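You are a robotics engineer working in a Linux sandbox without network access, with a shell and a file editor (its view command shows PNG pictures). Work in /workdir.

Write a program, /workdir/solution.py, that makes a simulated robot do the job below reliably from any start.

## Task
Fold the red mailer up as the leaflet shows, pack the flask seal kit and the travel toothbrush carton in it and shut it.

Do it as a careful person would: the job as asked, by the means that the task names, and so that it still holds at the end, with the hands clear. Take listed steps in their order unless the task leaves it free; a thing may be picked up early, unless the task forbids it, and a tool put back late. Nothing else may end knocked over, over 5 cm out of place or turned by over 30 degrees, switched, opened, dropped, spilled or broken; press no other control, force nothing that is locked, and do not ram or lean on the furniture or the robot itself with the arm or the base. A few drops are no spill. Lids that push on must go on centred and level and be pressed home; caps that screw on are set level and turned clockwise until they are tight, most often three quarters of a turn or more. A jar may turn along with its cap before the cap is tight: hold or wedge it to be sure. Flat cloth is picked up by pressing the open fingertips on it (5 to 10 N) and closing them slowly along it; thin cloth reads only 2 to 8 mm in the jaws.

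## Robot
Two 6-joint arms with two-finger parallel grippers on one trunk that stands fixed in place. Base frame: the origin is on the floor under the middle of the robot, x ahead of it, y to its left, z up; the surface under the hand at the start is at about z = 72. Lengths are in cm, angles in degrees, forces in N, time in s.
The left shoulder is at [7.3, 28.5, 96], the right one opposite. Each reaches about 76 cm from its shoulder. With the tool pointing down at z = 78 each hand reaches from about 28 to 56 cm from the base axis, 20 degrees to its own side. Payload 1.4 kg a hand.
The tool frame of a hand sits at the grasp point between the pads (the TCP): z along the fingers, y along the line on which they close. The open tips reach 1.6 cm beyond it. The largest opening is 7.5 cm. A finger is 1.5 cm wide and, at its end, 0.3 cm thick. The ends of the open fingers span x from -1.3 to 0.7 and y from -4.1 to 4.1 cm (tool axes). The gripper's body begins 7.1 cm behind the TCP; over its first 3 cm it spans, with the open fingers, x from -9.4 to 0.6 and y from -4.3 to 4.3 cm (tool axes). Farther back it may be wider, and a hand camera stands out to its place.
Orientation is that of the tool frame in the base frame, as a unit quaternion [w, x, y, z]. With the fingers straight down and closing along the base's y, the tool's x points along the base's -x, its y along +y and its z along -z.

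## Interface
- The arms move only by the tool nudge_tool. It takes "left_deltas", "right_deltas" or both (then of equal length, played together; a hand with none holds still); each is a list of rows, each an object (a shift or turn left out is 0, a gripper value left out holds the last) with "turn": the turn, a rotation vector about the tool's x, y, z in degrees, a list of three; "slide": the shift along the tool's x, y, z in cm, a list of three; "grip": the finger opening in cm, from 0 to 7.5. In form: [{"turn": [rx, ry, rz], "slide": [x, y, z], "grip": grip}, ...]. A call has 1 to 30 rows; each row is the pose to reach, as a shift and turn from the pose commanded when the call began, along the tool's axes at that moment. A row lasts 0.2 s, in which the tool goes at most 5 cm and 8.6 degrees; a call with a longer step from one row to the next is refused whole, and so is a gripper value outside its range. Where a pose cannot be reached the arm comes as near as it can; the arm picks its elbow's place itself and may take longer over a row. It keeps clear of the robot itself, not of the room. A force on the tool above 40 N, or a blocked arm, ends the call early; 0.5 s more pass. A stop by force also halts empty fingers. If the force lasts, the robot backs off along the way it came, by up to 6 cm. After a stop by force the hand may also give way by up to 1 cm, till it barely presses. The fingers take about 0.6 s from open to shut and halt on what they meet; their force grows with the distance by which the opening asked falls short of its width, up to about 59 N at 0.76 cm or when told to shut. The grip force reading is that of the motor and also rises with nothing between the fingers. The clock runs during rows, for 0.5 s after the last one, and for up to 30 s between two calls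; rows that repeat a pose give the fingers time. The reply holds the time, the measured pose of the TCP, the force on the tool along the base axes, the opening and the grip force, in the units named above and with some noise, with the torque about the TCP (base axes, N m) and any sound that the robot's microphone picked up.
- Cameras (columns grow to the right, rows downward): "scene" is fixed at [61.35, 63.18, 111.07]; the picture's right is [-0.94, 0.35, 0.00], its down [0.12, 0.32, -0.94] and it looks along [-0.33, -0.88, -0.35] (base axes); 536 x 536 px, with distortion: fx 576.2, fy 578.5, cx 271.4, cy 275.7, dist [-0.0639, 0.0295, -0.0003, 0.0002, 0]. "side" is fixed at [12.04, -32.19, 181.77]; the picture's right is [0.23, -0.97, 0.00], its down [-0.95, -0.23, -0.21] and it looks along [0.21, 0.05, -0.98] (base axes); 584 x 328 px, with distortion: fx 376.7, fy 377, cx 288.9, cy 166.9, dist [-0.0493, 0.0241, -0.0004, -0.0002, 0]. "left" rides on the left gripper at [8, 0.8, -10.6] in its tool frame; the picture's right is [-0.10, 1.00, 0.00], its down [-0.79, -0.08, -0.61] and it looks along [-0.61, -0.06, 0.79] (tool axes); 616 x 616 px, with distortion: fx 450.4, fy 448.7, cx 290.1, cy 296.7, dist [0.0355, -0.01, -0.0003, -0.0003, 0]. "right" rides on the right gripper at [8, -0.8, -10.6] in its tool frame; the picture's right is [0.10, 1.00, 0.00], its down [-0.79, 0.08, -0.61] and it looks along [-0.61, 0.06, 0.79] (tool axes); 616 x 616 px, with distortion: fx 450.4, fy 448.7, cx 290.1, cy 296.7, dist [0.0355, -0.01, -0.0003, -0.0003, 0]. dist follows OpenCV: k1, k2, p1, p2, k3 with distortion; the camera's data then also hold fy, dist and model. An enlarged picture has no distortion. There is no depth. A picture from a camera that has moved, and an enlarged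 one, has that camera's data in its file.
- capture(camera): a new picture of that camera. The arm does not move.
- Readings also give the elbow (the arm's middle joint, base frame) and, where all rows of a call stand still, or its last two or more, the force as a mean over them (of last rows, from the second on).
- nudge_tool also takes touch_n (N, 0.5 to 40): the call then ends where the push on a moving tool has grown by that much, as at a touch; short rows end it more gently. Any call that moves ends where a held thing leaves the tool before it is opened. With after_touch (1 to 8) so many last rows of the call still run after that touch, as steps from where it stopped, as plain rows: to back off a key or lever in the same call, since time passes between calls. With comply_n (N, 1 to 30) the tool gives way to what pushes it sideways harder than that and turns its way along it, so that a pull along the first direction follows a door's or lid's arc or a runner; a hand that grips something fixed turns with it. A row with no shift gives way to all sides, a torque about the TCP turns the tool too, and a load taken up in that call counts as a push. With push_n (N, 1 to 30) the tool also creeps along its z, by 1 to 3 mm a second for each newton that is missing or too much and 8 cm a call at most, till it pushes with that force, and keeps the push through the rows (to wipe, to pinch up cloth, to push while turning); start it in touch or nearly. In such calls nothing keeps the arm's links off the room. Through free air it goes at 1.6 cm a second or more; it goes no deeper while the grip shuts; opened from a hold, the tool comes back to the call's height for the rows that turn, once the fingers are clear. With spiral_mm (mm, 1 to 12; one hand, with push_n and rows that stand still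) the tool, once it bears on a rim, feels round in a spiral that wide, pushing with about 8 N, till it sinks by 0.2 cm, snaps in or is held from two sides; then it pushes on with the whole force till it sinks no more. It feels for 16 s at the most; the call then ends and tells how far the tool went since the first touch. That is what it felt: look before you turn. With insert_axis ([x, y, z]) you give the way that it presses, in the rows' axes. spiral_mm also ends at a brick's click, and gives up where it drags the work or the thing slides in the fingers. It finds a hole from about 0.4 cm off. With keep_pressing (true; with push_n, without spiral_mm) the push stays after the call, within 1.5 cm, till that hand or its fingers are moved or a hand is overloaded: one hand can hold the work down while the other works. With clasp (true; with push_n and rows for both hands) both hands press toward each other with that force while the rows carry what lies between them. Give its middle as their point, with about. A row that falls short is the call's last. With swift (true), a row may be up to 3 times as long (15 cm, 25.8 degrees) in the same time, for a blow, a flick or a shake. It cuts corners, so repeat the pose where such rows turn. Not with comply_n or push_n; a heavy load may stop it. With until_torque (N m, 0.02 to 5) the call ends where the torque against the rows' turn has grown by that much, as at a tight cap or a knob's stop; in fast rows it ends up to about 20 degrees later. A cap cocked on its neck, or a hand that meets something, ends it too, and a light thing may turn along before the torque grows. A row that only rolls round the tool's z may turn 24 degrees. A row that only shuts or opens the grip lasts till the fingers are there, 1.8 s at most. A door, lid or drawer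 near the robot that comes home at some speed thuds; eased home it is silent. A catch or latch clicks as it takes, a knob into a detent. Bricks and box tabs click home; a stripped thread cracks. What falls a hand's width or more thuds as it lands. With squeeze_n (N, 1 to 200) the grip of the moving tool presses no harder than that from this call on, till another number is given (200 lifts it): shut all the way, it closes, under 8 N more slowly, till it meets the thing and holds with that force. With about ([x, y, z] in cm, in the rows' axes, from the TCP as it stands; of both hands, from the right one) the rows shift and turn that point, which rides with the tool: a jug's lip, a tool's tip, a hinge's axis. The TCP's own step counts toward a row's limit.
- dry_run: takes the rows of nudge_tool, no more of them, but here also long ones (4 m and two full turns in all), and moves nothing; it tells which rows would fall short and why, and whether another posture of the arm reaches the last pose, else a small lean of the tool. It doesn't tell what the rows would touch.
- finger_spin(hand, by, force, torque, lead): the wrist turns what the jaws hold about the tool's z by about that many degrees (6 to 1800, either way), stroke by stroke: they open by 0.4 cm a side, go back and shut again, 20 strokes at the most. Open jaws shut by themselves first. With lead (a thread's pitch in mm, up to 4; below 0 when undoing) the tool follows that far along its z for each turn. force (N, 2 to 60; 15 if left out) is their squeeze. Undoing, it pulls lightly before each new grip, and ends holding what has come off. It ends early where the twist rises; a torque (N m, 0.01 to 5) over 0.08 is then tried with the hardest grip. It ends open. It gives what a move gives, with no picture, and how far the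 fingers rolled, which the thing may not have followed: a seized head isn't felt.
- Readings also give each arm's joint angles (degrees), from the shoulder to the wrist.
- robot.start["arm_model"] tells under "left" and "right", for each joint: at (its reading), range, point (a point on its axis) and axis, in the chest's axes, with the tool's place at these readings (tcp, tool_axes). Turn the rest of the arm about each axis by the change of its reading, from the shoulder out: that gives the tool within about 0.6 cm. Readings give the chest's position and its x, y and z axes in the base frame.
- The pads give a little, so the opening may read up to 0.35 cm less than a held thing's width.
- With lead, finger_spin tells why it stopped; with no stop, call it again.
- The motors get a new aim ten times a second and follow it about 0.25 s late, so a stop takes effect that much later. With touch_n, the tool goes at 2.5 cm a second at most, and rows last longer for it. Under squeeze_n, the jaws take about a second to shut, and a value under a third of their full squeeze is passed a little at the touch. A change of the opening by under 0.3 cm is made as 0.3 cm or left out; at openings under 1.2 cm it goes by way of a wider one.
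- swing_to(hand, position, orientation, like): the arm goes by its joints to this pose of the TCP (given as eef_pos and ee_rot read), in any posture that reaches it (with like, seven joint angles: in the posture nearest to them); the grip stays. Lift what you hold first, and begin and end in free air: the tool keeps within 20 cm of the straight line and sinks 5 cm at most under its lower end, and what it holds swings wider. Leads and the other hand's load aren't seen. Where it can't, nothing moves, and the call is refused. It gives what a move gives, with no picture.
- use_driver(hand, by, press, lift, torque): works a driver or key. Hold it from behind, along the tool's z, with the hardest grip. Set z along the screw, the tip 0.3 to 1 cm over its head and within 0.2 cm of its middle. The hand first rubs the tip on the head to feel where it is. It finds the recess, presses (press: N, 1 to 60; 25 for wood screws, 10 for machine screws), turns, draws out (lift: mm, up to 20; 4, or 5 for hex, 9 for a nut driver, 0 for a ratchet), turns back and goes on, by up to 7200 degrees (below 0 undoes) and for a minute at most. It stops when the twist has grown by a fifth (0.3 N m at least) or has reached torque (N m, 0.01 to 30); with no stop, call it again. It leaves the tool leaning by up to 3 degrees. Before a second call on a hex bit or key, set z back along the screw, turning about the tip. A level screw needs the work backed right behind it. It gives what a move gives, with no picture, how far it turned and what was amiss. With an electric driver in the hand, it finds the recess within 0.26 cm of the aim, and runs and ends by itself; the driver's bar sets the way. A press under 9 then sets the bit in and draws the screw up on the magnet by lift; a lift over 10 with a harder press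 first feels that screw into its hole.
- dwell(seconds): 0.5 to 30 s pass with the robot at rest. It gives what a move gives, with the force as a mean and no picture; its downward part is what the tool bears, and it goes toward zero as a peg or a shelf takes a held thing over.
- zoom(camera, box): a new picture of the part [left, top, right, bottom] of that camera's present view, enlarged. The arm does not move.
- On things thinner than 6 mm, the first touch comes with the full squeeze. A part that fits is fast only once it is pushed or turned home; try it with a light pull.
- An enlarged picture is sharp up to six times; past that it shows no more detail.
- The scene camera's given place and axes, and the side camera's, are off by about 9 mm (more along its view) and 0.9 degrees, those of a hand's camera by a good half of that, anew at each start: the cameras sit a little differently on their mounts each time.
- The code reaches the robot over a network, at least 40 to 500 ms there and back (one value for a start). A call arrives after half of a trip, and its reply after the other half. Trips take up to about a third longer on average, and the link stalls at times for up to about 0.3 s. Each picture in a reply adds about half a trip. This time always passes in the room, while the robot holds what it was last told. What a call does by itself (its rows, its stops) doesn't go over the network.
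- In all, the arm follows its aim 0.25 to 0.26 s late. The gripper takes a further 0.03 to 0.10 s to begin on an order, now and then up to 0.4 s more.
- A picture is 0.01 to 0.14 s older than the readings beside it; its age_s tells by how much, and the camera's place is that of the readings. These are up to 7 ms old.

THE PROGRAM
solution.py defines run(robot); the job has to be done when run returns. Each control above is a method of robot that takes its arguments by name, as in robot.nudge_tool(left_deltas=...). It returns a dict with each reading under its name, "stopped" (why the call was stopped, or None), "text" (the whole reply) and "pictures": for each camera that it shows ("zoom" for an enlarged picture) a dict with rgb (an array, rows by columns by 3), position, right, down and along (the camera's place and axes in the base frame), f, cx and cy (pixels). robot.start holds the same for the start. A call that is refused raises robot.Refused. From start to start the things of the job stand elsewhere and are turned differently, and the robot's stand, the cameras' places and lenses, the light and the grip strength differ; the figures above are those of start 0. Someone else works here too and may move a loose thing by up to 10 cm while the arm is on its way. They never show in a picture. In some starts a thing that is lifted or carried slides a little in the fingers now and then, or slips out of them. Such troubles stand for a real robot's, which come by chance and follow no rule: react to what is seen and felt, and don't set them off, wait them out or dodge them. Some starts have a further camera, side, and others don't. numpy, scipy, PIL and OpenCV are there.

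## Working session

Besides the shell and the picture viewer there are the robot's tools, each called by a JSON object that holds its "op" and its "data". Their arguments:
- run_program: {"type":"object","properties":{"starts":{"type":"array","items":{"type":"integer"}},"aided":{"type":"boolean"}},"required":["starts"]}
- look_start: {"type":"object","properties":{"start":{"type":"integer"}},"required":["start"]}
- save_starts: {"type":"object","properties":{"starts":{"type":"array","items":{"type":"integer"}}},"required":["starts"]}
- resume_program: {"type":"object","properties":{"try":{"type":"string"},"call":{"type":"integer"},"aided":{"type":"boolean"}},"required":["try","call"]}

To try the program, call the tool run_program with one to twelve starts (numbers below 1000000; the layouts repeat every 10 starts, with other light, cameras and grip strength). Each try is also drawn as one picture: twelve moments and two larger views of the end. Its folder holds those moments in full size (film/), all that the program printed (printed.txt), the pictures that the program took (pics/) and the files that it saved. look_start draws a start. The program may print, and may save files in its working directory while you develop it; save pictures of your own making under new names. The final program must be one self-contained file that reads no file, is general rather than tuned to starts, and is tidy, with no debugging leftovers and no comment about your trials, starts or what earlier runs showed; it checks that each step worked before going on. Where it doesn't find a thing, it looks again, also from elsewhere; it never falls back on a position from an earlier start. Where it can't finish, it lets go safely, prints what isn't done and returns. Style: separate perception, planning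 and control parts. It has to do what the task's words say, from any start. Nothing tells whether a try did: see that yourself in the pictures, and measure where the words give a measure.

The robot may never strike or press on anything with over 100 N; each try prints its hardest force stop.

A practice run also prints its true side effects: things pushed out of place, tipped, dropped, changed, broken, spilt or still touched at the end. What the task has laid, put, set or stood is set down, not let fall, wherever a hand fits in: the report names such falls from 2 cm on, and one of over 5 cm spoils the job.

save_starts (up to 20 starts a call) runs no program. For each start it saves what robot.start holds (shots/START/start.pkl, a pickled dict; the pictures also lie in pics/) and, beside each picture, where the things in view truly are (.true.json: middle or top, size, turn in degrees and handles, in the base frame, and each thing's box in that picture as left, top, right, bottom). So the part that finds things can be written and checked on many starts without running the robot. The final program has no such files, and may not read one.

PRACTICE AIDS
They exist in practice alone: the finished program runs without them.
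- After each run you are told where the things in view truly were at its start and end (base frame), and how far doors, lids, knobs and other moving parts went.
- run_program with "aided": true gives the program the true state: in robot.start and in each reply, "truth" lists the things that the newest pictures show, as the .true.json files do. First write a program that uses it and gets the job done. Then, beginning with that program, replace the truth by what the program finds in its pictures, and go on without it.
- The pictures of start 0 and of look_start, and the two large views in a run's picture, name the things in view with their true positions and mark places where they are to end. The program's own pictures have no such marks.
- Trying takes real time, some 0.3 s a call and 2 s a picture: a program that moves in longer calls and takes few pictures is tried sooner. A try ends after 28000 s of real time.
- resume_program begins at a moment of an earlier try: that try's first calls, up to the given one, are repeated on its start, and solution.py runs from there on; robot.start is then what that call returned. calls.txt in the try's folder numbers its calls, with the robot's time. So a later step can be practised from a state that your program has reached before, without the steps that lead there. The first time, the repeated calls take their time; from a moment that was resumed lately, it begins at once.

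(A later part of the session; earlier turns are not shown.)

```bash
cd /workdir; for f in x_shim y_items y_drag y_walls y_ears y_side e16 e9; do echo "#### $f"; cat dev/$f.py; done
```

```text
#### x_shim

import pickle, json
def log(*a):
    s = ' '.join(str(np.round(x, 2).tolist()) if isinstance(x, (np.ndarray, float, tuple)) else str(x) for x in a)
    with open('log.txt', 'a') as f: f.write(s + '\n')
NAMES = {'front wall':'front','back wall':'back','lid':'lid','tuck flap':'flap'}
for _s,_l in (('left','L'),('right','R')):
    for _a,_b in (('front ear','front_ear'),('back ear','back_ear'),('outer wall','outer'),('wall top','top'),('inner wall','inner'),('lid wing','wing')): NAMES[_s+' '+_a]=_b+_l
class DevRig(Rig):
    def __init__(s, robot, room):
        if 'arm_model' not in robot.start: robot.start['arm_model']=MODEL
        s.n=0; s.truth={}; s.fresh={}; s.shots=[]
        Rig.__init__(s, robot, room)
        for a in s.arms:
            a.errors=Errors(a.kin, CAL[a.name][:24]); a.read(robot.start); a.forget_aim()
    def call(s, control, **kw):
        s.n+=1
        r=Rig.call(s, control, **kw)
        s.fresh={t['name']:t for t in r.get('truth') or []}; s.truth.update(s.fresh)
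        for l in r['text'].split('\n'):
            if l and not l.startswith(('t:','left_','right_','chest','taken')) and 'joints allow' not in l and 'times; it has' not in l: log('>>', s.n, l[:300])
        for k in r:
            if 'sound' in k or 'heard' in k or 'click' in str(r[k] if k!='pictures' else ''): log('sound',s.n,k,str(r[k])[-200:])
        if r.get('stopped'): log('stopped', r['stopped'])
        return r
    def play(s, paths, **kw):
        Rig.play(s, paths, **kw)
        g = arms_gap(*[a.balls(a.aim, a.opening) for a in s.arms])
        if g < 2: log('   !! arms gap', float(g))
    def look(s, cam, P, half):
        pic = Picture(dict(CAMS[cam], rgb=np.zeros(CAMS[cam]['shape'])))
        c = pic.project(np.array(P, float)); r = half * pic.f[0] / np.linalg.norm(pic.pose[:3, 3] - P)
        a = pic.w / pic.h; ry = min(r, pic.h / 2 - 1); rx = ry * a
        c = np.clip(c, [rx, ry], [pic.w - rx, pic.h - ry])
        return s.call('zoom', camera=cam, box=[float(x) for x in (c[0] - rx, c[1] - ry, c[0] + rx, c[1] + ry)])
    def see(s, tag='', cams=('side','scene'), at=(0,3,5), half=20):
        box=s.room.mailer; seen={}
        for c in cams:
            if c in ('left','right'): s.call('capture',camera=c)
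            else: s.look(c, apply(box.pose,at), half)
            seen.update(s.fresh)
        ang={NAMES.get(n[11:],n):t['now'] for n,t in seen.items() if 'now' in t and n.startswith('red mailer')}
        x,y,yaw=box.x,box.y,box.yaw
        if 'red mailer' in seen:
            t=seen['red mailer']; x,y=t['centre'][:2]; yaw=t['yaw']
            if t['tilt']: log('   tilt',t['tilt'],t['centre'])
        s.room.mailer=box=Mailer(x,y,yaw,dict(box.angles,**{k:v for k,v in ang.items() if k in PANELS}))
        log('#%d'%s.n,tag,'box %.1f %.1f %.0f'%(x,y,yaw),' '.join('%s=%.0f'%kv for kv in sorted(ang.items()) if abs(kv[1])>=1))
        return box
    def st(s, a, tag=''):
        B=s.room.mailer.pose
        log('   ',a.name,tag,'at',apply(inv(B)@a.pose,a.point),'aim',apply(inv(B)@a.aim,a.point),'F',a.force@B[:3,:3],'open',a.opening)
    def probe(s,a,T,tag):
        O=a.order(T,np.zeros(3)); D=inv(a.sent)@O
        r=s.robot.dry_run(**{a.name+'_deltas':[dict(slide=D[:3,3].tolist(),turn=rotvec(D[:3,:3]).tolist())]})
        log('probe',tag,[l[:250] for l in r['text'].split('\n') if l and not l.startswith(('t:','left_','right_','chest'))])
#### y_items

ITEMS = {'kit': ('flask seal kit', (7.5, 5.2, 1.8)), 'carton': ('travel toothbrush carton', (12.5, 3.2, 1.8))}
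def true_items(rig):
    for k, (n, size) in ITEMS.items():
        if n in rig.truth:
            t = rig.truth[n]; rig.room.items[k] = Item(pose(rot(UP, t['yaw']), t['centre']), np.array(size))
            log('   item', k, t['centre'], t['yaw'], t['tilt'], t.get('size'))
def begin(robot, box=None, items=None):
    room = Room(); rig = DevRig(robot, room)
    rig.truth = {t['name']: t for t in robot.start.get('truth') or []}
    t = rig.truth.get('red mailer')
    room.mailer = Mailer(*t['centre'][:2], t['yaw']) if t else Mailer(45.6, 6.1, -102.4)
    true_items(rig)
    if box: room.mailer = box
    for k, (x, y, a) in (items or {}).items(): room.items[k] = Item(pose(rot(UP, a), (x, y, 72.9)), np.array(ITEMS[k][1]))
    return rig
def move_item(rig, name, goals):
    item = rig.room.items.pop(name); opening = min(FULL_OPEN, item.size[1] + 2.5)
    ease, arm, grasp, goal = plan_carry(rig.room, rig.arms, item.pose, item_grasps(item), goals, opening)
    log('carry', name, arm.name, ease, goal[:3, 3])
    rig.room.items[name] = item; arm.point = TIP
    T = item.pose @ grasp
    rig.go(arm, shifted(T, 4 * UP), opening)
    lead = rig.settle(arm, shifted(T, 2.2 * UP), 0.2, 2)
    rig.move(arm, shifted(T, lead), hold=1, speed=6)
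    rig.move(arm, Step(arm.aim, 0.0), hold=3, squeeze_n=12); log('   held', arm.opening, apply(arm.pose, TIP), apply(T, TIP))
    del rig.room.items[name]
    held = inv(item.pose) @ arm.pose
    rig.move(arm, shifted(arm.aim, 2 * UP))
    G = goal @ held
    rig.go(arm, shifted(G, 2 * UP), speed=12)
    lead = rig.settle(arm, shifted(G, 0.6 * UP), 0.2, 2)
    rig.move(arm, shifted(G, lead - 0.1 * UP), hold=1, speed=5); log('   down', arm.opening, apply(arm.pose, TIP), apply(G, TIP))
    rig.move(arm, Step(arm.aim, opening), hold=2, squeeze_n=200)
    rig.move(arm, shifted(arm.aim, 4 * UP))
    rig.room.items[name] = Item(goal, item.size)
#### y_drag

def drag(rig, goal):
    way, strokes = plan_drag(rig.room, rig.arms, goal)
    log('drag', [tuple(n.place[:2]) for n, _ in strokes.values()])
    def out(arm, box): return box.pose[:3, :3] @ strokes[arm][0].outward
    for arm, (nook, poses) in strokes.items():
        arm.point = TIP
        rig.go(arm, shifted(poses[0], 1.5 * out(arm, way[0]) + 3 * UP), 0.0)
    rig.play({arm: [Step(shifted(poses[0], 1.5 * out(arm, way[0]) + 0.5 * UP)), Step(shifted(poses[0], 1.5 * out(arm, way[0])), None, -1.5 * UP)] for arm, (nook, poses) in strokes.items()}, hold=1, speed=6)
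    for a in rig.arms: rig.st(a, 'down')
    paths = {}
    for arm, (nook, poses) in strokes.items():
        points = apply(poses, TIP)
        ahead = unit(np.gradient(points, axis=0) * (1, 1, 0) + 1e-6)
        across = unit(apply(strokes[rig.other(arm)][1], TIP) - points)
        paths[arm] = [Step(T, None, -1.0 * UP + 2 * c + 1.5 * d * (i > 0)) for i, (T, c, d) in enumerate(zip(poses, across, ahead))]
    rig.play(paths, speed=6, hold=2)
    rig.room.mailer = way[-1]
    for a in rig.arms: rig.st(a, 'end')
    rig.play({arm: [shifted(arm.aim, (apply(arm.aim, TIP) - apply(arm.pose, TIP)) * (1, 1, 0))] for arm in strokes}, speed=4, hold=2)
    for a in rig.arms: rig.st(a, 'end')
    rig.play({arm: [Step(shifted(arm.pose, 1.1 * out(arm, way[-1])), None, (0, 0, 0)), shifted(arm.pose, 1.6 * out(arm, way[-1]) + 4 * UP)] for arm in strokes})
    log('wanted', way[-1].x, way[-1].y, way[-1].yaw); return rig.see('dragged', ('side',))

def drag_to(rig, goal):
    for _ in range(4):
        b = rig.room.mailer
        if abs(wrap(b.yaw - goal[2])) < 5 and abs(b.x - goal[0]) < 2 and abs(b.y - goal[1]) < 3: return
        drag(rig, goal)
#### y_walls

def hold(rig, arm, f, posture, place, force=20.0):
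    T = f.rest(posture, place + (CARD,))
    arm.point = TIP
    rig.go(arm, shifted(T, 2.5 * UP), 0.0)
    lead = rig.settle(arm, shifted(T, 0.5 * UP), 0.2, 1)
    rig.move(arm, Step(shifted(T, lead), None, -force * UP), hold=1)

def let_go(rig, arm, way=2.5):
    rig.move(arm, Step(arm.aim, None, (0, 0, 0)), shifted(arm.aim, 2 * UP), shifted(arm.aim, 2 * UP - (way - 2) * arm.aim[:3, 2]))

def pry(rig, arm, c, lever, top, opening=4.5, lean=7, F=7.5, shrink=0.0):
    arm.point = c.pad(opening)
    def at(a, r): return c.rest(lean, r * cosd(a), r * sind(a), opening)
    rig.go(arm, shifted(at(0, lever + 1.8), 2.5 * UP), opening)
    lead = rig.settle(arm, shifted(at(0, lever + 1.6), 0.6 * UP), 0.15, 2)
    rig.move(arm, Step(shifted(at(0, lever + 1.5), lead), None, -2 * UP), Step(at(0, lever), None, -F * c.out - 2 * UP), hold=2, speed=4)
    def arc(a): return Step(at(a, lever - shrink * (a / top) ** 2), None, -F * c.radial(a) + 1.5 * c.radial(a + 90))
    rig.move(arm, *map(arc, np.linspace(0, top, int(top * lever / 45) + 2)[1:]), speed=4.5, hold=1)
    got, radius = c.polar(apply(arm.pose, arm.point)); log('   pry', top, got, radius - lever, arm.force); rig.see('top', ('side',))
    rig.move(arm, Step(at(got, lever + 2.2), None, (0, 0, 0)), speed=5)

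def sweep(rig, arm, c, a0, radius, leans, top=143, wait=15, k=4.5):
    def arc(a): return Step(c.behind(np.interp(a, (45, 110), leans), a, radius), None, k * c.radial(a + 90))
    rig.move(arm, *map(arc, np.linspace(a0, top, 12)), speed=6, hold=2); log('   sweep', top, c.polar(apply(arm.pose, TIP)), arm.force @ c.radial(top + 90)); rig.see('swept', ('side',))
    if wait: rig.wait(wait)
    rig.move(arm, *[arc(a)._replace(push=(0, 0, 0)) for a in np.linspace(top, 0.5 * top, 7)[1:]], speed=8)
    rig.move(arm, shifted(arm.aim, 3 * c.out + UP))

def scoop(rig, arm, c, lever, low=0.2):
    arm.point = TIP
    rig.go(arm, c.rest(50, lever + 2.2, 2), 0.0)
    lead = rig.settle(arm, c.rest(50, lever + 1, 0.5), 0.2, 1)
    rig.move(arm, *[shifted(c.rest(50, v, low), lead) for v in (lever, lever - 1.5)], speed=5, hold=1); rig.st(arm); rig.see('under', ('side',))

def loosen(rig):
    L, R = rig.left, rig.right
    f = Flank(rig.room.mailer, 1)
    hold(rig, R, f, (10, 30, 0), (0, 8.5))
    pry(rig, L, Crease(f, (0, 5.15), (0, -1), 0), 15.8, 42, F=10, opening=2.5, lean=9)
    box = rig.see('front pried', ('side',))
    rig.room.mailer = box.bent(front=25, back=0)
    scoop(rig, L, Crease(f, (2.7, -5.15), (0, -1), 0), 6.3)
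    let_go(rig, R); f = Flank(rig.see('let go', ('side',)), 1); c = Crease(f, (2.7, -5.15), (0, -1), 0)
    hold(rig, R, f, (10, 35, 0), (2.7, 1.0)); rig.see('held', ('side',))
    sweep(rig, L, c, 15, 5.2, (50, 45), top=58, wait=0)
    let_go(rig, R); rig.see('front loosened')

def back_wall(rig):
    L, R = rig.left, rig.right
    f = Flank(rig.room.mailer, 1)
    R.point = TIP; c = Crease(f, (0, 5.15), (0, 1), 0)
    rig.go(R, c.rest(55, 24.5, 1.5), 0.0)
    hold(rig, L, f, (0, -52, 0), (0, 0.0)); rig.see('held', ('side',))
    lead = rig.settle(R, c.rest(55, 23, 0.5), 0.2, 1)
    rig.move(R, *[shifted(c.rest(55, v, w), lead) for v, w in ((21.5, .4), (19, .7))], speed=5, hold=1); rig.st(R); rig.see('under', ('side',))
    way = ((15, 19), (30, 18.5), (43, 18), (55, 17), (63, 15), (68, 13), (72, 9), (72, 6.3))
    rig.move(R, *[Step(c.behind(55, a, r), None, 25 / r * c.radial(a + 90)) for a, r in way], speed=8, hold=2); rig.st(R); rig.see('up', ('side',))
    sweep(rig, R, c, 72, 6.0, (58, 43), wait=25)
    let_go(rig, L, 7); rig.see('back done')

def front_wall(rig):
    L, R = rig.left, rig.right
    f = Flank(rig.room.mailer, 1); c = Crease(f, (2.7, -5.15), (0, -1), 0)
    rig.go(L, c.rest(50, 10, 3), 0.0)
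    hold(rig, R, f, (35, -6, 0), (5, 2.6)); rig.see('held', ('side',))
    scoop(rig, L, c, 6.3, 0.4)
    sweep(rig, L, c, 15, 5.2, (50, 45), wait=25)
    let_go(rig, R, 7); rig.see('front done')

def turn(rig, goal):
    arm, grasp, poses = plan_turn(rig.room, rig.arms, goal); log('turn', arm.name, grasp[:3, 3], poses[-1][:2, 3])
    park(rig, rig.other(arm))
    arm.point = TIP; T = poses[0] @ grasp
    rig.go(arm, shifted(T, -4.5 * T[:3, 2]), 3.5)
    rig.settle(arm, T, 0.2, 1)
    rig.move(arm, Step(arm.aim, 0.0), hold=3, squeeze_n=14); rig.st(arm, 'gripped'); rig.see('gripped', ('side',))
    held = inv(poses[0]) @ arm.aim
    rig.move(arm, *[shifted(P @ held, 0.4 * UP) for P in poses], speed=8, turn=24)
    rig.settle(arm, poses[-1] @ held, 0.2, 1)
    P = poses[-1]; rig.room.mailer = rig.room.mailer.at(P[0, 3], P[1, 3], bearing(P[0, 0], P[1, 0]))
    rig.move(arm, Step(arm.aim, 3.0), hold=2, squeeze_n=200)
    rig.move(arm, shifted(arm.aim, -5 * arm.aim[:3, 2])); rig.see('turned')

def park(rig, arm):
    arm.point = TIP
    rig.go(arm, placed(hand(0, 0, 180), TIP, (32, arm.side * 34, 90)))

def turn_to(rig, goal):
    for _ in range(3):
        b = rig.room.mailer
        if abs(wrap(b.yaw - goal[2])) < 4 and abs(b.x - goal[0]) < 1.2 and abs(b.y - goal[1]) < 2.5: return
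        turn(rig, goal)
#### y_ears

EAR_POSTURES = {
    'back': {-5: (36, -6, -180), 20: (40, 0, -168), 45: (46, 0, -156), 70: (46, -6, -153), 140: (46, -30, -153)},
    'front': {-5: (26, -28, -125), 20: (34, -30, -125), 45: (48, -24, -125), 70: (55, -16, -125), 140: (55, 5, -125)}}
def pushing(box, panel, spot, R, force=0.0, off=0.0):
    n = box.frames()[panel][:3, 2]
    return Step(shifted(against(box, panel, spot, R), -off * n), None, force * n)
def ear(rig, side, wall, top=146, wait=8):
    arm = rig.on_side(side); box = rig.room.mailer; f = Flank(box, side); name = wall + '_ear' + f.letter
    spot = (side * 12.7, 9.3 if wall == 'back' else -9.3); arm.point = TIP
    def at(a, force=0.0, off=0.0):
        b = box.bent(**{name: a, wall: np.interp(a, (a0, a0 + 15, 50, 95, 140), (box.angles[wall], 86, 86, 81, 66))})
        return pushing(b, name, spot, f.axes(*between(a, EAR_POSTURES[wall])), force, off)
    a0 = box.angles[name]
    T = at(a0, 0, 1.0).pose
    rig.go(arm, shifted(T, f.vector(3, 0, 0.5)), 0.0)
    rig.settle(arm, T, 0.2, 1); rig.st(arm); rig.see('behind', ('side',))
    for b0, b1 in ((a0, 40), (40, 90), (90, top)):
        rig.move(arm, *[at(a, 2.4) for a in np.linspace(b0, b1, 5)], speed=6, hold=2); rig.st(arm); rig.see('%d' % b1, ('side',))
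    rig.wait(wait)
    rig.move(arm, *[at(a) for a in np.linspace(top, 60, 6)[1:]], speed=8)
    rig.move(arm, shifted(arm.aim, f.vector(3, 0, 1))); rig.see(name, ('side',))

def ears(rig, side):
    holder = rig.on_side(-side); park(rig, rig.on_side(side))
    for wall, v in (('back', 0.2), ('front', -1.7)):
        hold(rig, holder, Flank(rig.room.mailer, -side), (25, -25, -90), (3, v)); rig.see('held', ('side',))
        ear(rig, side, wall)
        let_go(rig, holder, 2 if wall == 'back' else 8)

#### y_side

def grip_front(rig, arm, grasp):
    box = rig.room.mailer; arm.point = TIP; T = box.pose @ grasp
    rig.go(arm, shifted(T, -4.5 * T[:3, 2]), 3.5)
    rig.settle(arm, T, 0.2, 1)
    rig.move(arm, Step(arm.aim, 0.0), hold=3, squeeze_n=30); rig.st(arm, 'gripped')
    return inv(box.frames()['front']) @ arm.aim

def right_back(rig, side, top=94):
    arm = rig.on_side(side); box = rig.room.mailer; f = Flank(box, side); arm.point = TIP
    def at(a, force=0.0, off=0.0): return pushing(box.bent(back=a), 'wing' + f.letter, (side * 11.5, 16.8), f.axes(60, -15, -160), force, off)
    a0 = box.angles['back']; T = at(a0, 0, 1.2).pose
    rig.go(arm, shifted(T, f.vector(4, 0, 1)), 0.0)
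    rig.move(arm, T, *[at(a, 1) for a in np.linspace(a0, top, 4)], speed=7, hold=2); rig.st(arm); rig.see('pushed', ('side',))
    T = at(76).pose
    rig.move(arm, at(76), shifted(T, f.vector(5, 0, 1))); rig.see('righted', ('side',))

SIDE_POSTURES = {45: (50, -10, -90), 90: (35, -12, -90), 135: (15, -15, -90), 175: (0, -15, -90)}
def side_wall(rig, side):
    arm, holder = rig.on_side(side), rig.on_side(-side); park(rig, arm)
    box = rig.room.mailer
    held = grip_front(rig, holder, wall_grasp(box, -4.6 * side, -35 * side, 90 + 90 * side))
    def holding(wall, force, move=np.eye(4)): return Step(move @ box.bent(front=wall).frames()['front'] @ held, None, -force * UP)
    rig.move(holder, holding(box.angles['front'], 6), holding(86, 12), speed=5, hold=2); rig.st(holder); rig.see('held', ('side',))
    if box.angles['back'] < 76: right_back(rig, side)
    f = Flank(rig.room.mailer, side); k = f.letter
    c = Crease(f, (9.84, -2.4), (1, 0), -90, -10); arm.point = TIP
    rig.go(arm, c.rest(50, 15.5, 2), 0.0)
    lead = rig.settle(arm, c.rest(50, 14.8, 0.5), 0.2, 1)
    rig.move(holder, holding(84, 0), holding(82, 0, shifted(turn_about(f.point(-23, 0, 0), f.vector(0, -side, 0), 3), 0.6 * UP)), speed=5, hold=2); rig.see('lifted', ('side', arm.name))
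    rig.move(arm, *[shifted(c.rest(50, r, 0.3), lead) for r in (13.5, 10.6)], speed=5, hold=1); rig.st(arm)
    rig.move(holder, holding(84, 3), holding(86, 12), speed=5, hold=2); rig.st(holder)
    box = rig.see('under', ('side',)); f = Flank(box, side)
    def at(a):
        total = max(a - 90, 0)
        b = box.bent(**{'outer' + k: min(a, 90), 'top' + k: 0.6 * total, 'inner' + k: 0.4 * total}); F = b.frames()['inner' + k]
        R = f.axes(*between(a, SIDE_POSTURES)); opening = np.interp(a, (125, 170), (0, 7.4))
        T = against(b, 'inner' + k, (side * 20.4, -2.4), R, opening, pad_point(R, opening, f.vector(-1, 0, 0)))
        return Step(T, opening, np.interp(a, (80, 100), (1.5, 3.3)) * F[:3, 2] + np.interp(a, (90, 130), (0, 1.5)) * side * F[:3, 0])
    for a0, a1 in ((15, 90), (90, 175)):
        rig.move(arm, *map(at, np.linspace(a0, a1, 9)), speed=6, hold=2); rig.st(arm); rig.see('a%d' % a1, ('side',))
    def over(w, opening, lean=0, F=3, u=9.65): return Step(f.tip((lean, -15, -90), (u, -2.4, w)), opening, -F * UP)
    rig.move(arm, over(5, 7.4), over(3.5, 6.0, -3), over(2.4, 3.0, -7), speed=5, hold=3); rig.st(arm); rig.see('3', ('side',))
    rig.move(arm, over(2.4, 0, -7, 1, 9.85), hold=6, squeeze_n=12); rig.st(arm); rig.see('sq', ('side',))
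    for w, F in ((2.0, 5), (1.6, 10), (1.2, 14)):
        rig.move(arm, over(w, None, -7, F, 9.85), speed=3, hold=2); rig.st(arm); rig.see('down', ('side',))
    rig.move(arm, over(1.5, None, -7, 0, 9.85), hold=1); rig.see('eased', ('side',))
    rig.move(arm, Step(arm.aim, 3.0), hold=3, squeeze_n=200); rig.st(arm); rig.see('open', ('side', arm.name))
    rig.move(arm, shifted(arm.aim, -7 * arm.aim[:3, 2]))
    rig.move(holder, Step(holder.aim, None, (0, 0, 0)), hold=1); rig.move(holder, Step(holder.aim, 3.0), hold=2, squeeze_n=200)
    rig.move(holder, shifted(holder.aim, -5 * holder.aim[:3, 2])); rig.see('side done')
#### e16

def run(robot):
    rig = begin(robot, Mailer(41, -0.1, -90, dict(front=66, back=64, back_earR=82, back_earL=81, front_earR=88, front_earL=93)), dict(kit=(56.2, 40.2, -168), carton=(42, -41.6, 180)))
    try:
        side_wall(rig, -1); side_wall(rig, 1)
    except Trouble as e:
        log('TROUBLE', e); rig.see('end')
#### e9

def run(robot):
    rig = begin(robot)
    try:
        move_item(rig, 'carton', [pose(rot(UP, a), (42, -42, 72.9)) for a in (0, 180)])
        rig.call('capture', camera='side'); true_items(rig)
        drag_to(rig, (43, 9, 178))
        back_wall(rig)
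        front_wall(rig)
    except Trouble as e:
        log('TROUBLE', e); rig.see('end')
```

```bash
cd /workdir; for f in mock2.py mk2.sh lg t_env.py t_chk.py t_dp2.py v.py x_pic.py; do echo "#### $f"; cat dev/$f; done; ls; ls start0/pics; ls tries 2>/dev/null | tail -3
```

```text
#### mock2.py
# kinematic dry run: python3 mock2.py start
import sys,os,pickle,json,glob,time,numpy as np
ns={}; exec(compile(open('/workdir/solution.py').read(),'solution.py','exec'),ns); globals().update(ns)
class Mock:
    class Refused(Exception): pass
    def __init__(s,n):
        s.start=pickle.load(open(f'/workdir/shots/{n}/start.pkl','rb'))
        s.start['truth']=[t for f in glob.glob(f'/workdir/shots/{n}/pics/*.true.json') for t in (lambda j: j if isinstance(j,list) else j['things'])(json.load(open(f)))]
        s.r=dict(s.start,truth=[]); s.A={k:Arm(k,s.start) for k in ('left','right')}; s.T={k:a.raw for k,a in s.A.items()}; s.calls=0; s.t=0
    def put(s,k,T):
        q=s.A[k].kin.solve(T)
        if s.A[k].kin.margin(q)<0: print('mock: short',k,np.round(q))
        s.T[k]=T; s.r[k+'_eef_pos']=T[:3,3].tolist(); s.r[k+'_ee_rot']=np.roll(Rotation.from_matrix(T[:3,:3]).as_quat(),1).tolist()
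    def out(s):
        s.calls+=1; s.t+=.5
        return dict(s.r,text='',stopped=None)
    def swing_to(s,hand,position,orientation,like=None): s.put(hand,pose(Rotation.from_quat(np.roll(orientation,-1)).as_matrix(),position)); return s.out()
    def nudge_tool(s,left_deltas=None,right_deltas=None,**kw):
        s.t+=.2*len(left_deltas or right_deltas)
        for k,rows in (('left',left_deltas),('right',right_deltas)):
            T0=s.T[k]; prev=T0
            for r in rows or []:
                T=T0@pose(from_rotvec(r['turn']),r['slide']); d,a=gap(prev,T); prev=T
                if d>5 or a>8.6: print('mock: row too long',d,a)
                s.put(k,T)
                if 'grip' in r: s.r[k+'_grip_width']=r['grip']
        return s.out()
    def dry_run(s,**kw): return s.out()
    def dwell(s,seconds): s.t+=seconds; return s.out()
    def capture(s,camera): return dict(s.out(),pictures={camera:s.start['pictures'][camera]})
    def zoom(s,camera,box): return dict(s.out(),pictures={'zoom':s.start['pictures'][camera]})
os.makedirs('/tmp/mock',exist_ok=True); os.chdir('/tmp/mock'); open('log.txt','w')
t0=time.time(); m=Mock(int(sys.argv[1])); run(m); print(open('log.txt').read()[-int(sys.argv[2]):] if len(sys.argv)>2 else ''); print('ok',m.calls,'calls',round(m.t),'s robot',round(time.time()-t0),'s cpu')
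#### mk2.sh
#!/bin/bash
cd /workdir; cat src/[abcefg]_*.py dev/s4.py dev/x_pic.py dev/x_shim.py "$@" > solution.py; python3 -m py_compile solution.py
#### lg
#!/bin/bash
d=$(ls -d /workdir/runs/* | tail -1); [ -n "$1" ] && d=$(ls -d /workdir/runs/$(printf %03d $1)_*); cat $(find $d -name log.txt) | sed 's/front_ear/fe/g; s/back_ear/be/g'
#### t_env.py
# offline environment: all of src, plus a start
import sys,os,glob,json,pickle,time
for _f in sorted(glob.glob('/workdir/src/[a-g]_*.py')): exec(compile(open(_f).read(),_f,'exec'))
np.set_printoptions(suppress=True,linewidth=220,precision=2)
def start(n): return pickle.load(open('/workdir/shots/%d/start.pkl'%n,'rb'))
#### t_chk.py
exec(open('/workdir/dev/t_env.py').read())
st=start(4); L,R=Arm('left',st),Arm('right',st); room=Room()
def chk(tag,arm,T,op,box,other=None,skip=1.2,n=4):
    room.mailer=box
    C=arm.balls(T,op); G={k:(g-BALL_RADII) for k,g in room.gaps(C).items()}
    far=BALL_DEPTH<1.6-skip
    s=sorted((G[k][far].min(),k,int(np.flatnonzero(far)[G[k][far].argmin()])) for k in G)[:n]
    tips=sorted((G[k][~far].min(),k) for k in G)[:2]
    def part(i): return 'f%.0f'%(1.6-BALL_DEPTH[i]) if i<FINGERS else ('cam' if FINGERS+20<=i<FINGERS+26 else 'palm' if i<FINGERS+20 else 'arm')
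    q=arm.errors.readings(T)
    print('%-10s m%4.0f q%s | %s | tip %s %s'%(tag,arm.margin(T),np.round(q).astype(int),' '.join('%s:%.1f(%s)'%(k,g,part(i)) for g,k,i in s),' '.join('%s:%.1f'%(k,g) for g,k in tips),'' if other is None else '| arms %.1f'%arms_gap(C,other[0].balls(other[1],other[2]))))
import itertools
def best(tag,arm,f,keys,op=0,other=None,lus=range(-20,61,10),lvs=range(-50,21,10),cams=range(-180,180,15),n=4,skip=2.0,rest=False):
    P=list(itertools.product(lus,lvs,cams)); Rs=np.array([f.axes(*p) for p in P]); cl=np.full(len(P),9.); mg=np.full(len(P),99.); ag=np.full(len(P),99.)
    for place,box in keys:
        room.mailer=box
        T=pose(Rs,f.point(*place)-Rs@TIP); C=arm.balls(T,op)
        g=(np.min(list(room.gaps(C).values()),0)-BALL_RADII)[:,BALL_DEPTH<1.6-skip].min(1)
        cl=np.minimum(cl,g); mg=np.minimum(mg,arm.margin(T))
        if other: ag=np.minimum(ag,arms_gap(C,other[0].balls(other[1],other[2])))
    s=np.minimum(np.minimum(cl,mg/20),ag/4)+0.001*mg
    print(tag,' | '.join('%s c%.1f m%.0f a%.1f'%(P[i],cl[i],mg[i],ag[i]) for i in np.argsort(-s)[:n]))
#### t_dp2.py
exec(open('/workdir/dev/t_dp.py').read())
def dp2(arm,f,keys,other,P,lam=0.004,cap=1.2,mdiv=18):
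    """keys: (label, box, panel, spots, off)"""
    P=np.array(P,float); Rs0=np.array([f.axes(*p) for p in P]); S=[]
    for lab,box,panel,spots,off in keys:
        F=box.frames()[panel]
        T=np.concatenate([shifted(touch(Rs0,F,s),-off*F[:3,2]) for s in spots]); ok=arm.margin(T)>8
        cl=np.full(len(T),-9.); mg=cl.copy(); ag=cl.copy()
        I=np.flatnonzero(ok)
        for ch in np.array_split(I,len(I)//1500+1): cl[ch],mg[ch],ag[ch]=score(arm,T[ch],box,other)
        S.append((np.minimum(np.minimum(np.minimum(cl,mg/mdiv),ag/4),cap),cl,mg,ag,np.repeat(np.array(spots,float),len(P),0)))
    idx=[np.argsort(-s[0])[:900] for s in S]; n=len(P)
    cost=np.exp(-3*S[0][0][idx[0]]); back=[]
    for k in range(1,len(keys)):
        tr=np.einsum('aij,bij->ab',Rs0[idx[k-1]%n],Rs0[idx[k]%n]); ang=np.degrees(np.arccos(np.clip((tr-1)/2,-1,1)))
        ds=np.linalg.norm(S[k-1][4][idx[k-1]][:,None]-S[k][4][idx[k]][None],axis=-1)
        c=cost[:,None]+lam*ang**2/20+0.03*ds; back.append(c.argmin(0)); cost=c.min(0)+np.exp(-3*S[k][0][idx[k]])
    j=cost.argmin(); path=[j]
    for b in back[::-1]: j=b[j]; path.append(j)
    for k,j in enumerate(path[::-1]):
        i=idx[k][j]; print('  ',keys[k][0],P[i%n].astype(int).tolist(),S[k][4][i],'c%.1f m%.0f a%.1f'%(S[k][1][i],S[k][2][i],S[k][3][i]))
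#### v.py
exec(open('/workdir/dev/tools.py').read())
# v.py run cols size idx...
n=int(sys.argv[1]); cols=int(sys.argv[2]); sz=int(sys.argv[3])
fs=[f for f in sorted(glob.glob(rundir(n)+'/pics/*.png')) if not os.path.basename(f).startswith('000')]
idx=eval('np.r_[%s]'%sys.argv[4]) if len(sys.argv)>4 else range(len(fs))
idx=[i for i in idx if i<len(fs)]
ims=[np.clip(255*(cv2.imread(fs[i])[:,:,::-1]/255.)**0.75,0,255).astype(np.uint8) for i in idx]
h=int(sz*min(i.shape[0]/i.shape[1] for i in ims))
montage(ims,cols,size=(sz,min(h,sz)),labels=['%d:%s'%(i,os.path.basename(fs[i])[:-4]) for i in idx]); print(len(fs),'pictures')
#### x_pic.py

class Picture:
    """A picture with its camera; `pose` maps camera axes (right, down, along) into the base frame."""

    def __init__(self, data):
        self.rgb = data['rgb']
        u, _, vt = np.linalg.svd(np.column_stack([data['right'], data['down'], data['along']]))
        self.given = pose(u @ vt, data['position'])
        self.pose = self.given.copy()
        self.f = np.array([data['f'], data.get('fy', data['f'])], float)
        self.c = np.array([data['cx'], data['cy']], float)
        dist = data.get('dist')
        self.dist = np.zeros(5) if dist is None else np.asarray(dist, float)
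        self.h, self.w = self.rgb.shape[:2]

    def to_pixels(self, Q):
        """Pixels of points given in the camera's axes."""
        depth = np.maximum(Q[..., 2], 0.5)
        x, y = Q[..., 0] / depth, Q[..., 1] / depth
        k1, k2, p1, p2, k3 = self.dist
        r2 = np.minimum(x * x + y * y, 1.5)
        radial = 1 + r2 * (k1 + r2 * (k2 + r2 * k3))
        xd = x * radial + 2 * p1 * x * y + p2 * (r2 + 2 * x * x)
        yd = y * radial + p1 * (r2 + 2 * y * y) + 2 * p2 * x * y
        return np.stack([xd, yd], -1) * self.f + self.c

    def project(self, P):
        return self.to_pixels(apply(inv(self.pose), P))

    def rays(self, pixels):
        K = np.array([[self.f[0], 0, self.c[0]], [0, self.f[1], self.c[1]], [0, 0, 1]])
        xy = cv2.undistortPoints(np.asarray(pixels, float).reshape(-1, 1, 2), K, self.dist).reshape(-1, 2)
        return np.column_stack([xy, np.ones(len(xy))]) @ self.pose[:3, :3].T

    def on_level(self, pixels, z):
        d = self.rays(pixels)
        return self.pose[:3, 3] + d * ((z - self.pose[2, 3]) / d[:, 2:3])
__pycache__
dev
mont.py
pics
runs
shots
solution.py
src
start0
summ.py
000_left.json
000_left.png
000_right.json
000_right.png
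000_scene.json
000_scene.png
000_side.json
000_side.png
```

```bash
cd /workdir; dev/lg 50 | cut -c1-220; ls runs/050*/pics | wc -l; python3 dev/v.py 50 4 440 '8:24'
```

```text
   item kit [56.2, 40.2, 72.9] -168.0 0 [7.5, 5.2, 1.8]
   item carton [42.0, -41.6, 72.9] -180.0 0 [12.5, 3.2, 1.8]
    right gripped at [4.46, -6.6, 3.4] aim [4.6, -6.65, 3.51] F [0.95, -0.78, 0.65] open 0.26
    right  at [4.76, -5.62, 3.49] aim [4.6, -5.41, 3.82] F [1.22, -2.46, 11.46] open 0.26
#9 held box 41.1 -0.1 -90 back=65 beL=81 beR=82 front=86 feL=93 feR=88
    left  at [-11.43, 5.8, 11.65] aim [-11.5, 6.1, 11.87] F [-1.15, 4.51, -2.59] open 0.0
   tilt 1 [41.1, -0.1, 72.3]
#12 pushed box 41.1 -0.1 -90 back=93 beL=81 beR=82 front=87 feL=93 feR=88 wingL=4
#14 righted box 41.1 -0.1 -90 back=85 beL=81 beR=82 front=86 feL=93 feR=88 wingL=1
   tilt 7 [40.7, -0.4, 73.2]
#20 lifted box 40.7 -0.4 -90 back=83 beR=82 front=75 feL=93 feR=88 outerR=1
    left  at [-21.48, -1.34, 0.34] aim [-20.81, -1.82, 0.6] F [-2.8, 1.4, -1.2] open 0.0
    right  at [5.19, -5.57, 3.49] aim [4.3, -5.11, 3.82] F [3.61, -3.45, 15.28] open 0.26
#23 under box 40.9 -1.1 -91 back=83 beR=82 front=87 feL=93 feR=88 innerL=3 outerL=5 topL=3
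    left  at [-9.56, -2.45, 11.01] aim [-10.2, -2.4, 10.69] F [-1.2, 0.23, -1.75] open 0.0
#25 a90 box 40.9 -1.2 -91 back=81 beL=89 beR=82 front=87 feL=93 feR=88 innerL=6 outerL=87 topL=8 wingL=1
    left  at [-8.28, -2.29, 7.32] aim [-9.56, -2.4, 7.43] F [-2.63, -3.34, 1.68] open 7.41
#27 a175 box 40.9 -1.2 -91 back=81 beL=89 beR=82 front=87 feL=93 feR=88 innerL=12 outerL=87 topL=75 wingL=1
    left  at [-9.02, -2.33, 2.01] aim [-9.75, -2.4, 2.4] F [-2.26, -2.47, 2.19] open 3.03
#29 3 box 40.9 -1.2 -91 back=81 beL=89 beR=82 front=87 feL=90 feR=88 innerL=82 outerL=89 topL=80 wingL=1
    left  at [-9.78, -2.21, 1.98] aim [-9.95, -2.4, 2.4] F [1.0, 0.82, 0.33] open 1.07
#31 sq box 40.9 -1.2 -91 back=81 beL=90 beR=82 front=87 feL=90 feR=88 innerL=111 outerL=90 topL=69 wingL=1
    left  at [-9.65, -2.35, 2.0] aim [-9.95, -2.4, 2.0] F [-0.58, 0.02, 6.31] open 1.05
#33 down box 40.9 -1.2 -91 back=81 beL=90 beR=82 front=87 feL=90 feR=88 innerL=111 outerL=90 topL=69 wingL=1
    left  at [-9.65, -2.38, 1.98] aim [-9.95, -2.4, 1.6] F [-2.83, -2.49, 14.29] open 1.05
#35 down box 40.9 -1.2 -91 back=81 beL=90 beR=82 front=87 feL=90 feR=88 innerL=111 outerL=90 topL=69 wingL=1
    left  at [-9.66, -2.44, 1.95] aim [-9.95, -2.4, 1.2] F [-3.86, -3.99, 18.87] open 1.07
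#37 down box 40.9 -1.2 -91 back=81 beL=90 beR=82 front=87 feL=90 feR=88 innerL=110 outerL=90 topL=70 wingL=1
#39 eased box 40.9 -1.2 -91 back=81 beL=90 beR=82 front=87 feL=90 feR=88 innerL=110 outerL=90 topL=71 wingL=1
    left  at [-9.57, -2.28, 1.92] aim [-9.95, -2.4, 1.5] F [-0.22, 0.04, 0.8] open 3.02
#42 open box 40.9 -1.2 -91 back=81 beL=89 beR=82 front=87 feL=89 feR=88 innerL=101 outerL=89 topL=68 wingL=1
#48 side done box 41.1 -0.7 -90 beL=81 beR=82 front=82 feL=89 feR=88 innerL=64 outerL=51 topL=43 wingL=1
    left gripped at [-4.43, -5.5, 3.75] aim [-4.6, -5.68, 3.79] F [-0.23, 0.2, 0.52] open 0.26
    left  at [-4.8, -5.17, 3.67] aim [-4.6, -5.41, 3.82] F [-1.72, -4.4, 13.23] open 0.26
#54 held box 41.3 -0.6 -90 back=81 beL=81 beR=82 front=85 feL=89 feR=88 innerL=64 outerL=48 topL=43 wingL=1
   tilt 7 [40.8, -0.4, 73.2]
#59 lifted box 40.8 -0.4 -90 back=81 beL=81 front=75 feL=89 feR=88 innerL=64 outerL=48 topL=43 wingL=1
    right  at [21.39, -1.36, 0.42] aim [20.64, -1.9, 0.56] F [3.6, 1.8, -1.3] open 0.0
    left  at [-5.4, -5.46, 3.7] aim [-4.3, -5.11, 3.82] F [-4.44, -4.04, 17.3] open 0.26
#62 under box 40.8 0.6 -89 back=80 beL=81 beR=82 front=87 feL=89 feR=88 innerL=64 innerR=3 outerL=48 outerR=5 topL=43 topR=3
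    right  at [9.59, -2.42, 11.11] aim [10.2, -2.4, 10.69] F [1.66, -1.1, -1.43] open 0.0
#64 a90 box 40.8 0.6 -89 beL=81 beR=89 front=87 feL=89 feR=89 innerL=64 innerR=6 outerL=48 outerR=88 topL=43 topR=7
    right  at [8.03, -2.37, 7.5] aim [9.46, -2.4, 7.43] F [2.29, -3.36, 2.06] open 7.41
#66 a175 box 40.8 0.6 -89 beL=81 beR=90 front=87 feL=89 feR=90 innerL=64 innerR=18 outerL=48 outerR=90 topL=43 topR=65
    right  at [9.12, -2.44, 2.02] aim [9.65, -2.4, 2.4] F [2.67, -3.17, 1.79] open 3.03
#68 3 box 40.8 0.6 -89 back=80 beL=81 beR=89 front=87 feL=89 feR=90 innerL=64 innerR=98 outerL=48 outerR=90 topL=43 topR=65
    right  at [9.82, -2.35, 2.05] aim [9.85, -2.4, 2.4] F [-2.19, 1.98, -0.05] open 1.05
#70 sq box 40.9 0.6 -89 back=81 beL=81 beR=90 front=87 feL=89 feR=90 innerL=64 innerR=116 outerL=48 outerR=90 topL=43 topR=64
    right  at [9.63, -2.53, 1.94] aim [9.85, -2.5, 2.0] F [2.99, -2.13, 7.41] open 1.03
#72 down box 40.9 0.6 -89 back=81 beL=81 beR=90 front=87 feL=89 feR=90 innerL=64 innerR=116 outerL=48 outerR=90 topL=43 topR=64
    right  at [9.61, -2.61, 1.83] aim [9.85, -2.5, 1.6] F [3.27, -0.7, 13.15] open 1.01
#74 down box 40.9 0.6 -89 back=81 beL=81 beR=90 front=87 feL=89 feR=90 innerL=64 innerR=116 outerL=48 outerR=90 topL=43 topR=64
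    right  at [9.58, -2.65, 1.72] aim [9.85, -2.5, 1.2] F [3.46, -2.23, 18.63] open 1.01
#76 down box 40.9 0.6 -89 back=81 beL=81 beR=90 front=87 feL=89 feR=90 innerL=64 innerR=116 outerL=48 outerR=90 topL=43 topR=64
#78 eased box 40.9 0.6 -89 back=81 beL=81 beR=90 front=87 feL=89 feR=90 innerL=64 innerR=116 outerL=48 outerR=90 topL=43 topR=64
    right  at [9.45, -2.46, 2.0] aim [9.85, -2.5, 1.5] F [1.74, -1.61, 1.38] open 3.02
#81 open box 40.9 0.6 -89 back=81 beL=81 beR=89 front=87 feL=89 feR=89 innerL=64 innerR=109 outerL=48 outerR=89 topL=43 topR=58
#87 side done box 41.1 0.1 -89 beL=81 beR=82 front=82 feL=89 feR=89 innerL=64 innerR=68 outerL=48 outerR=52 topL=43 topR=35
68
34 pictures
```

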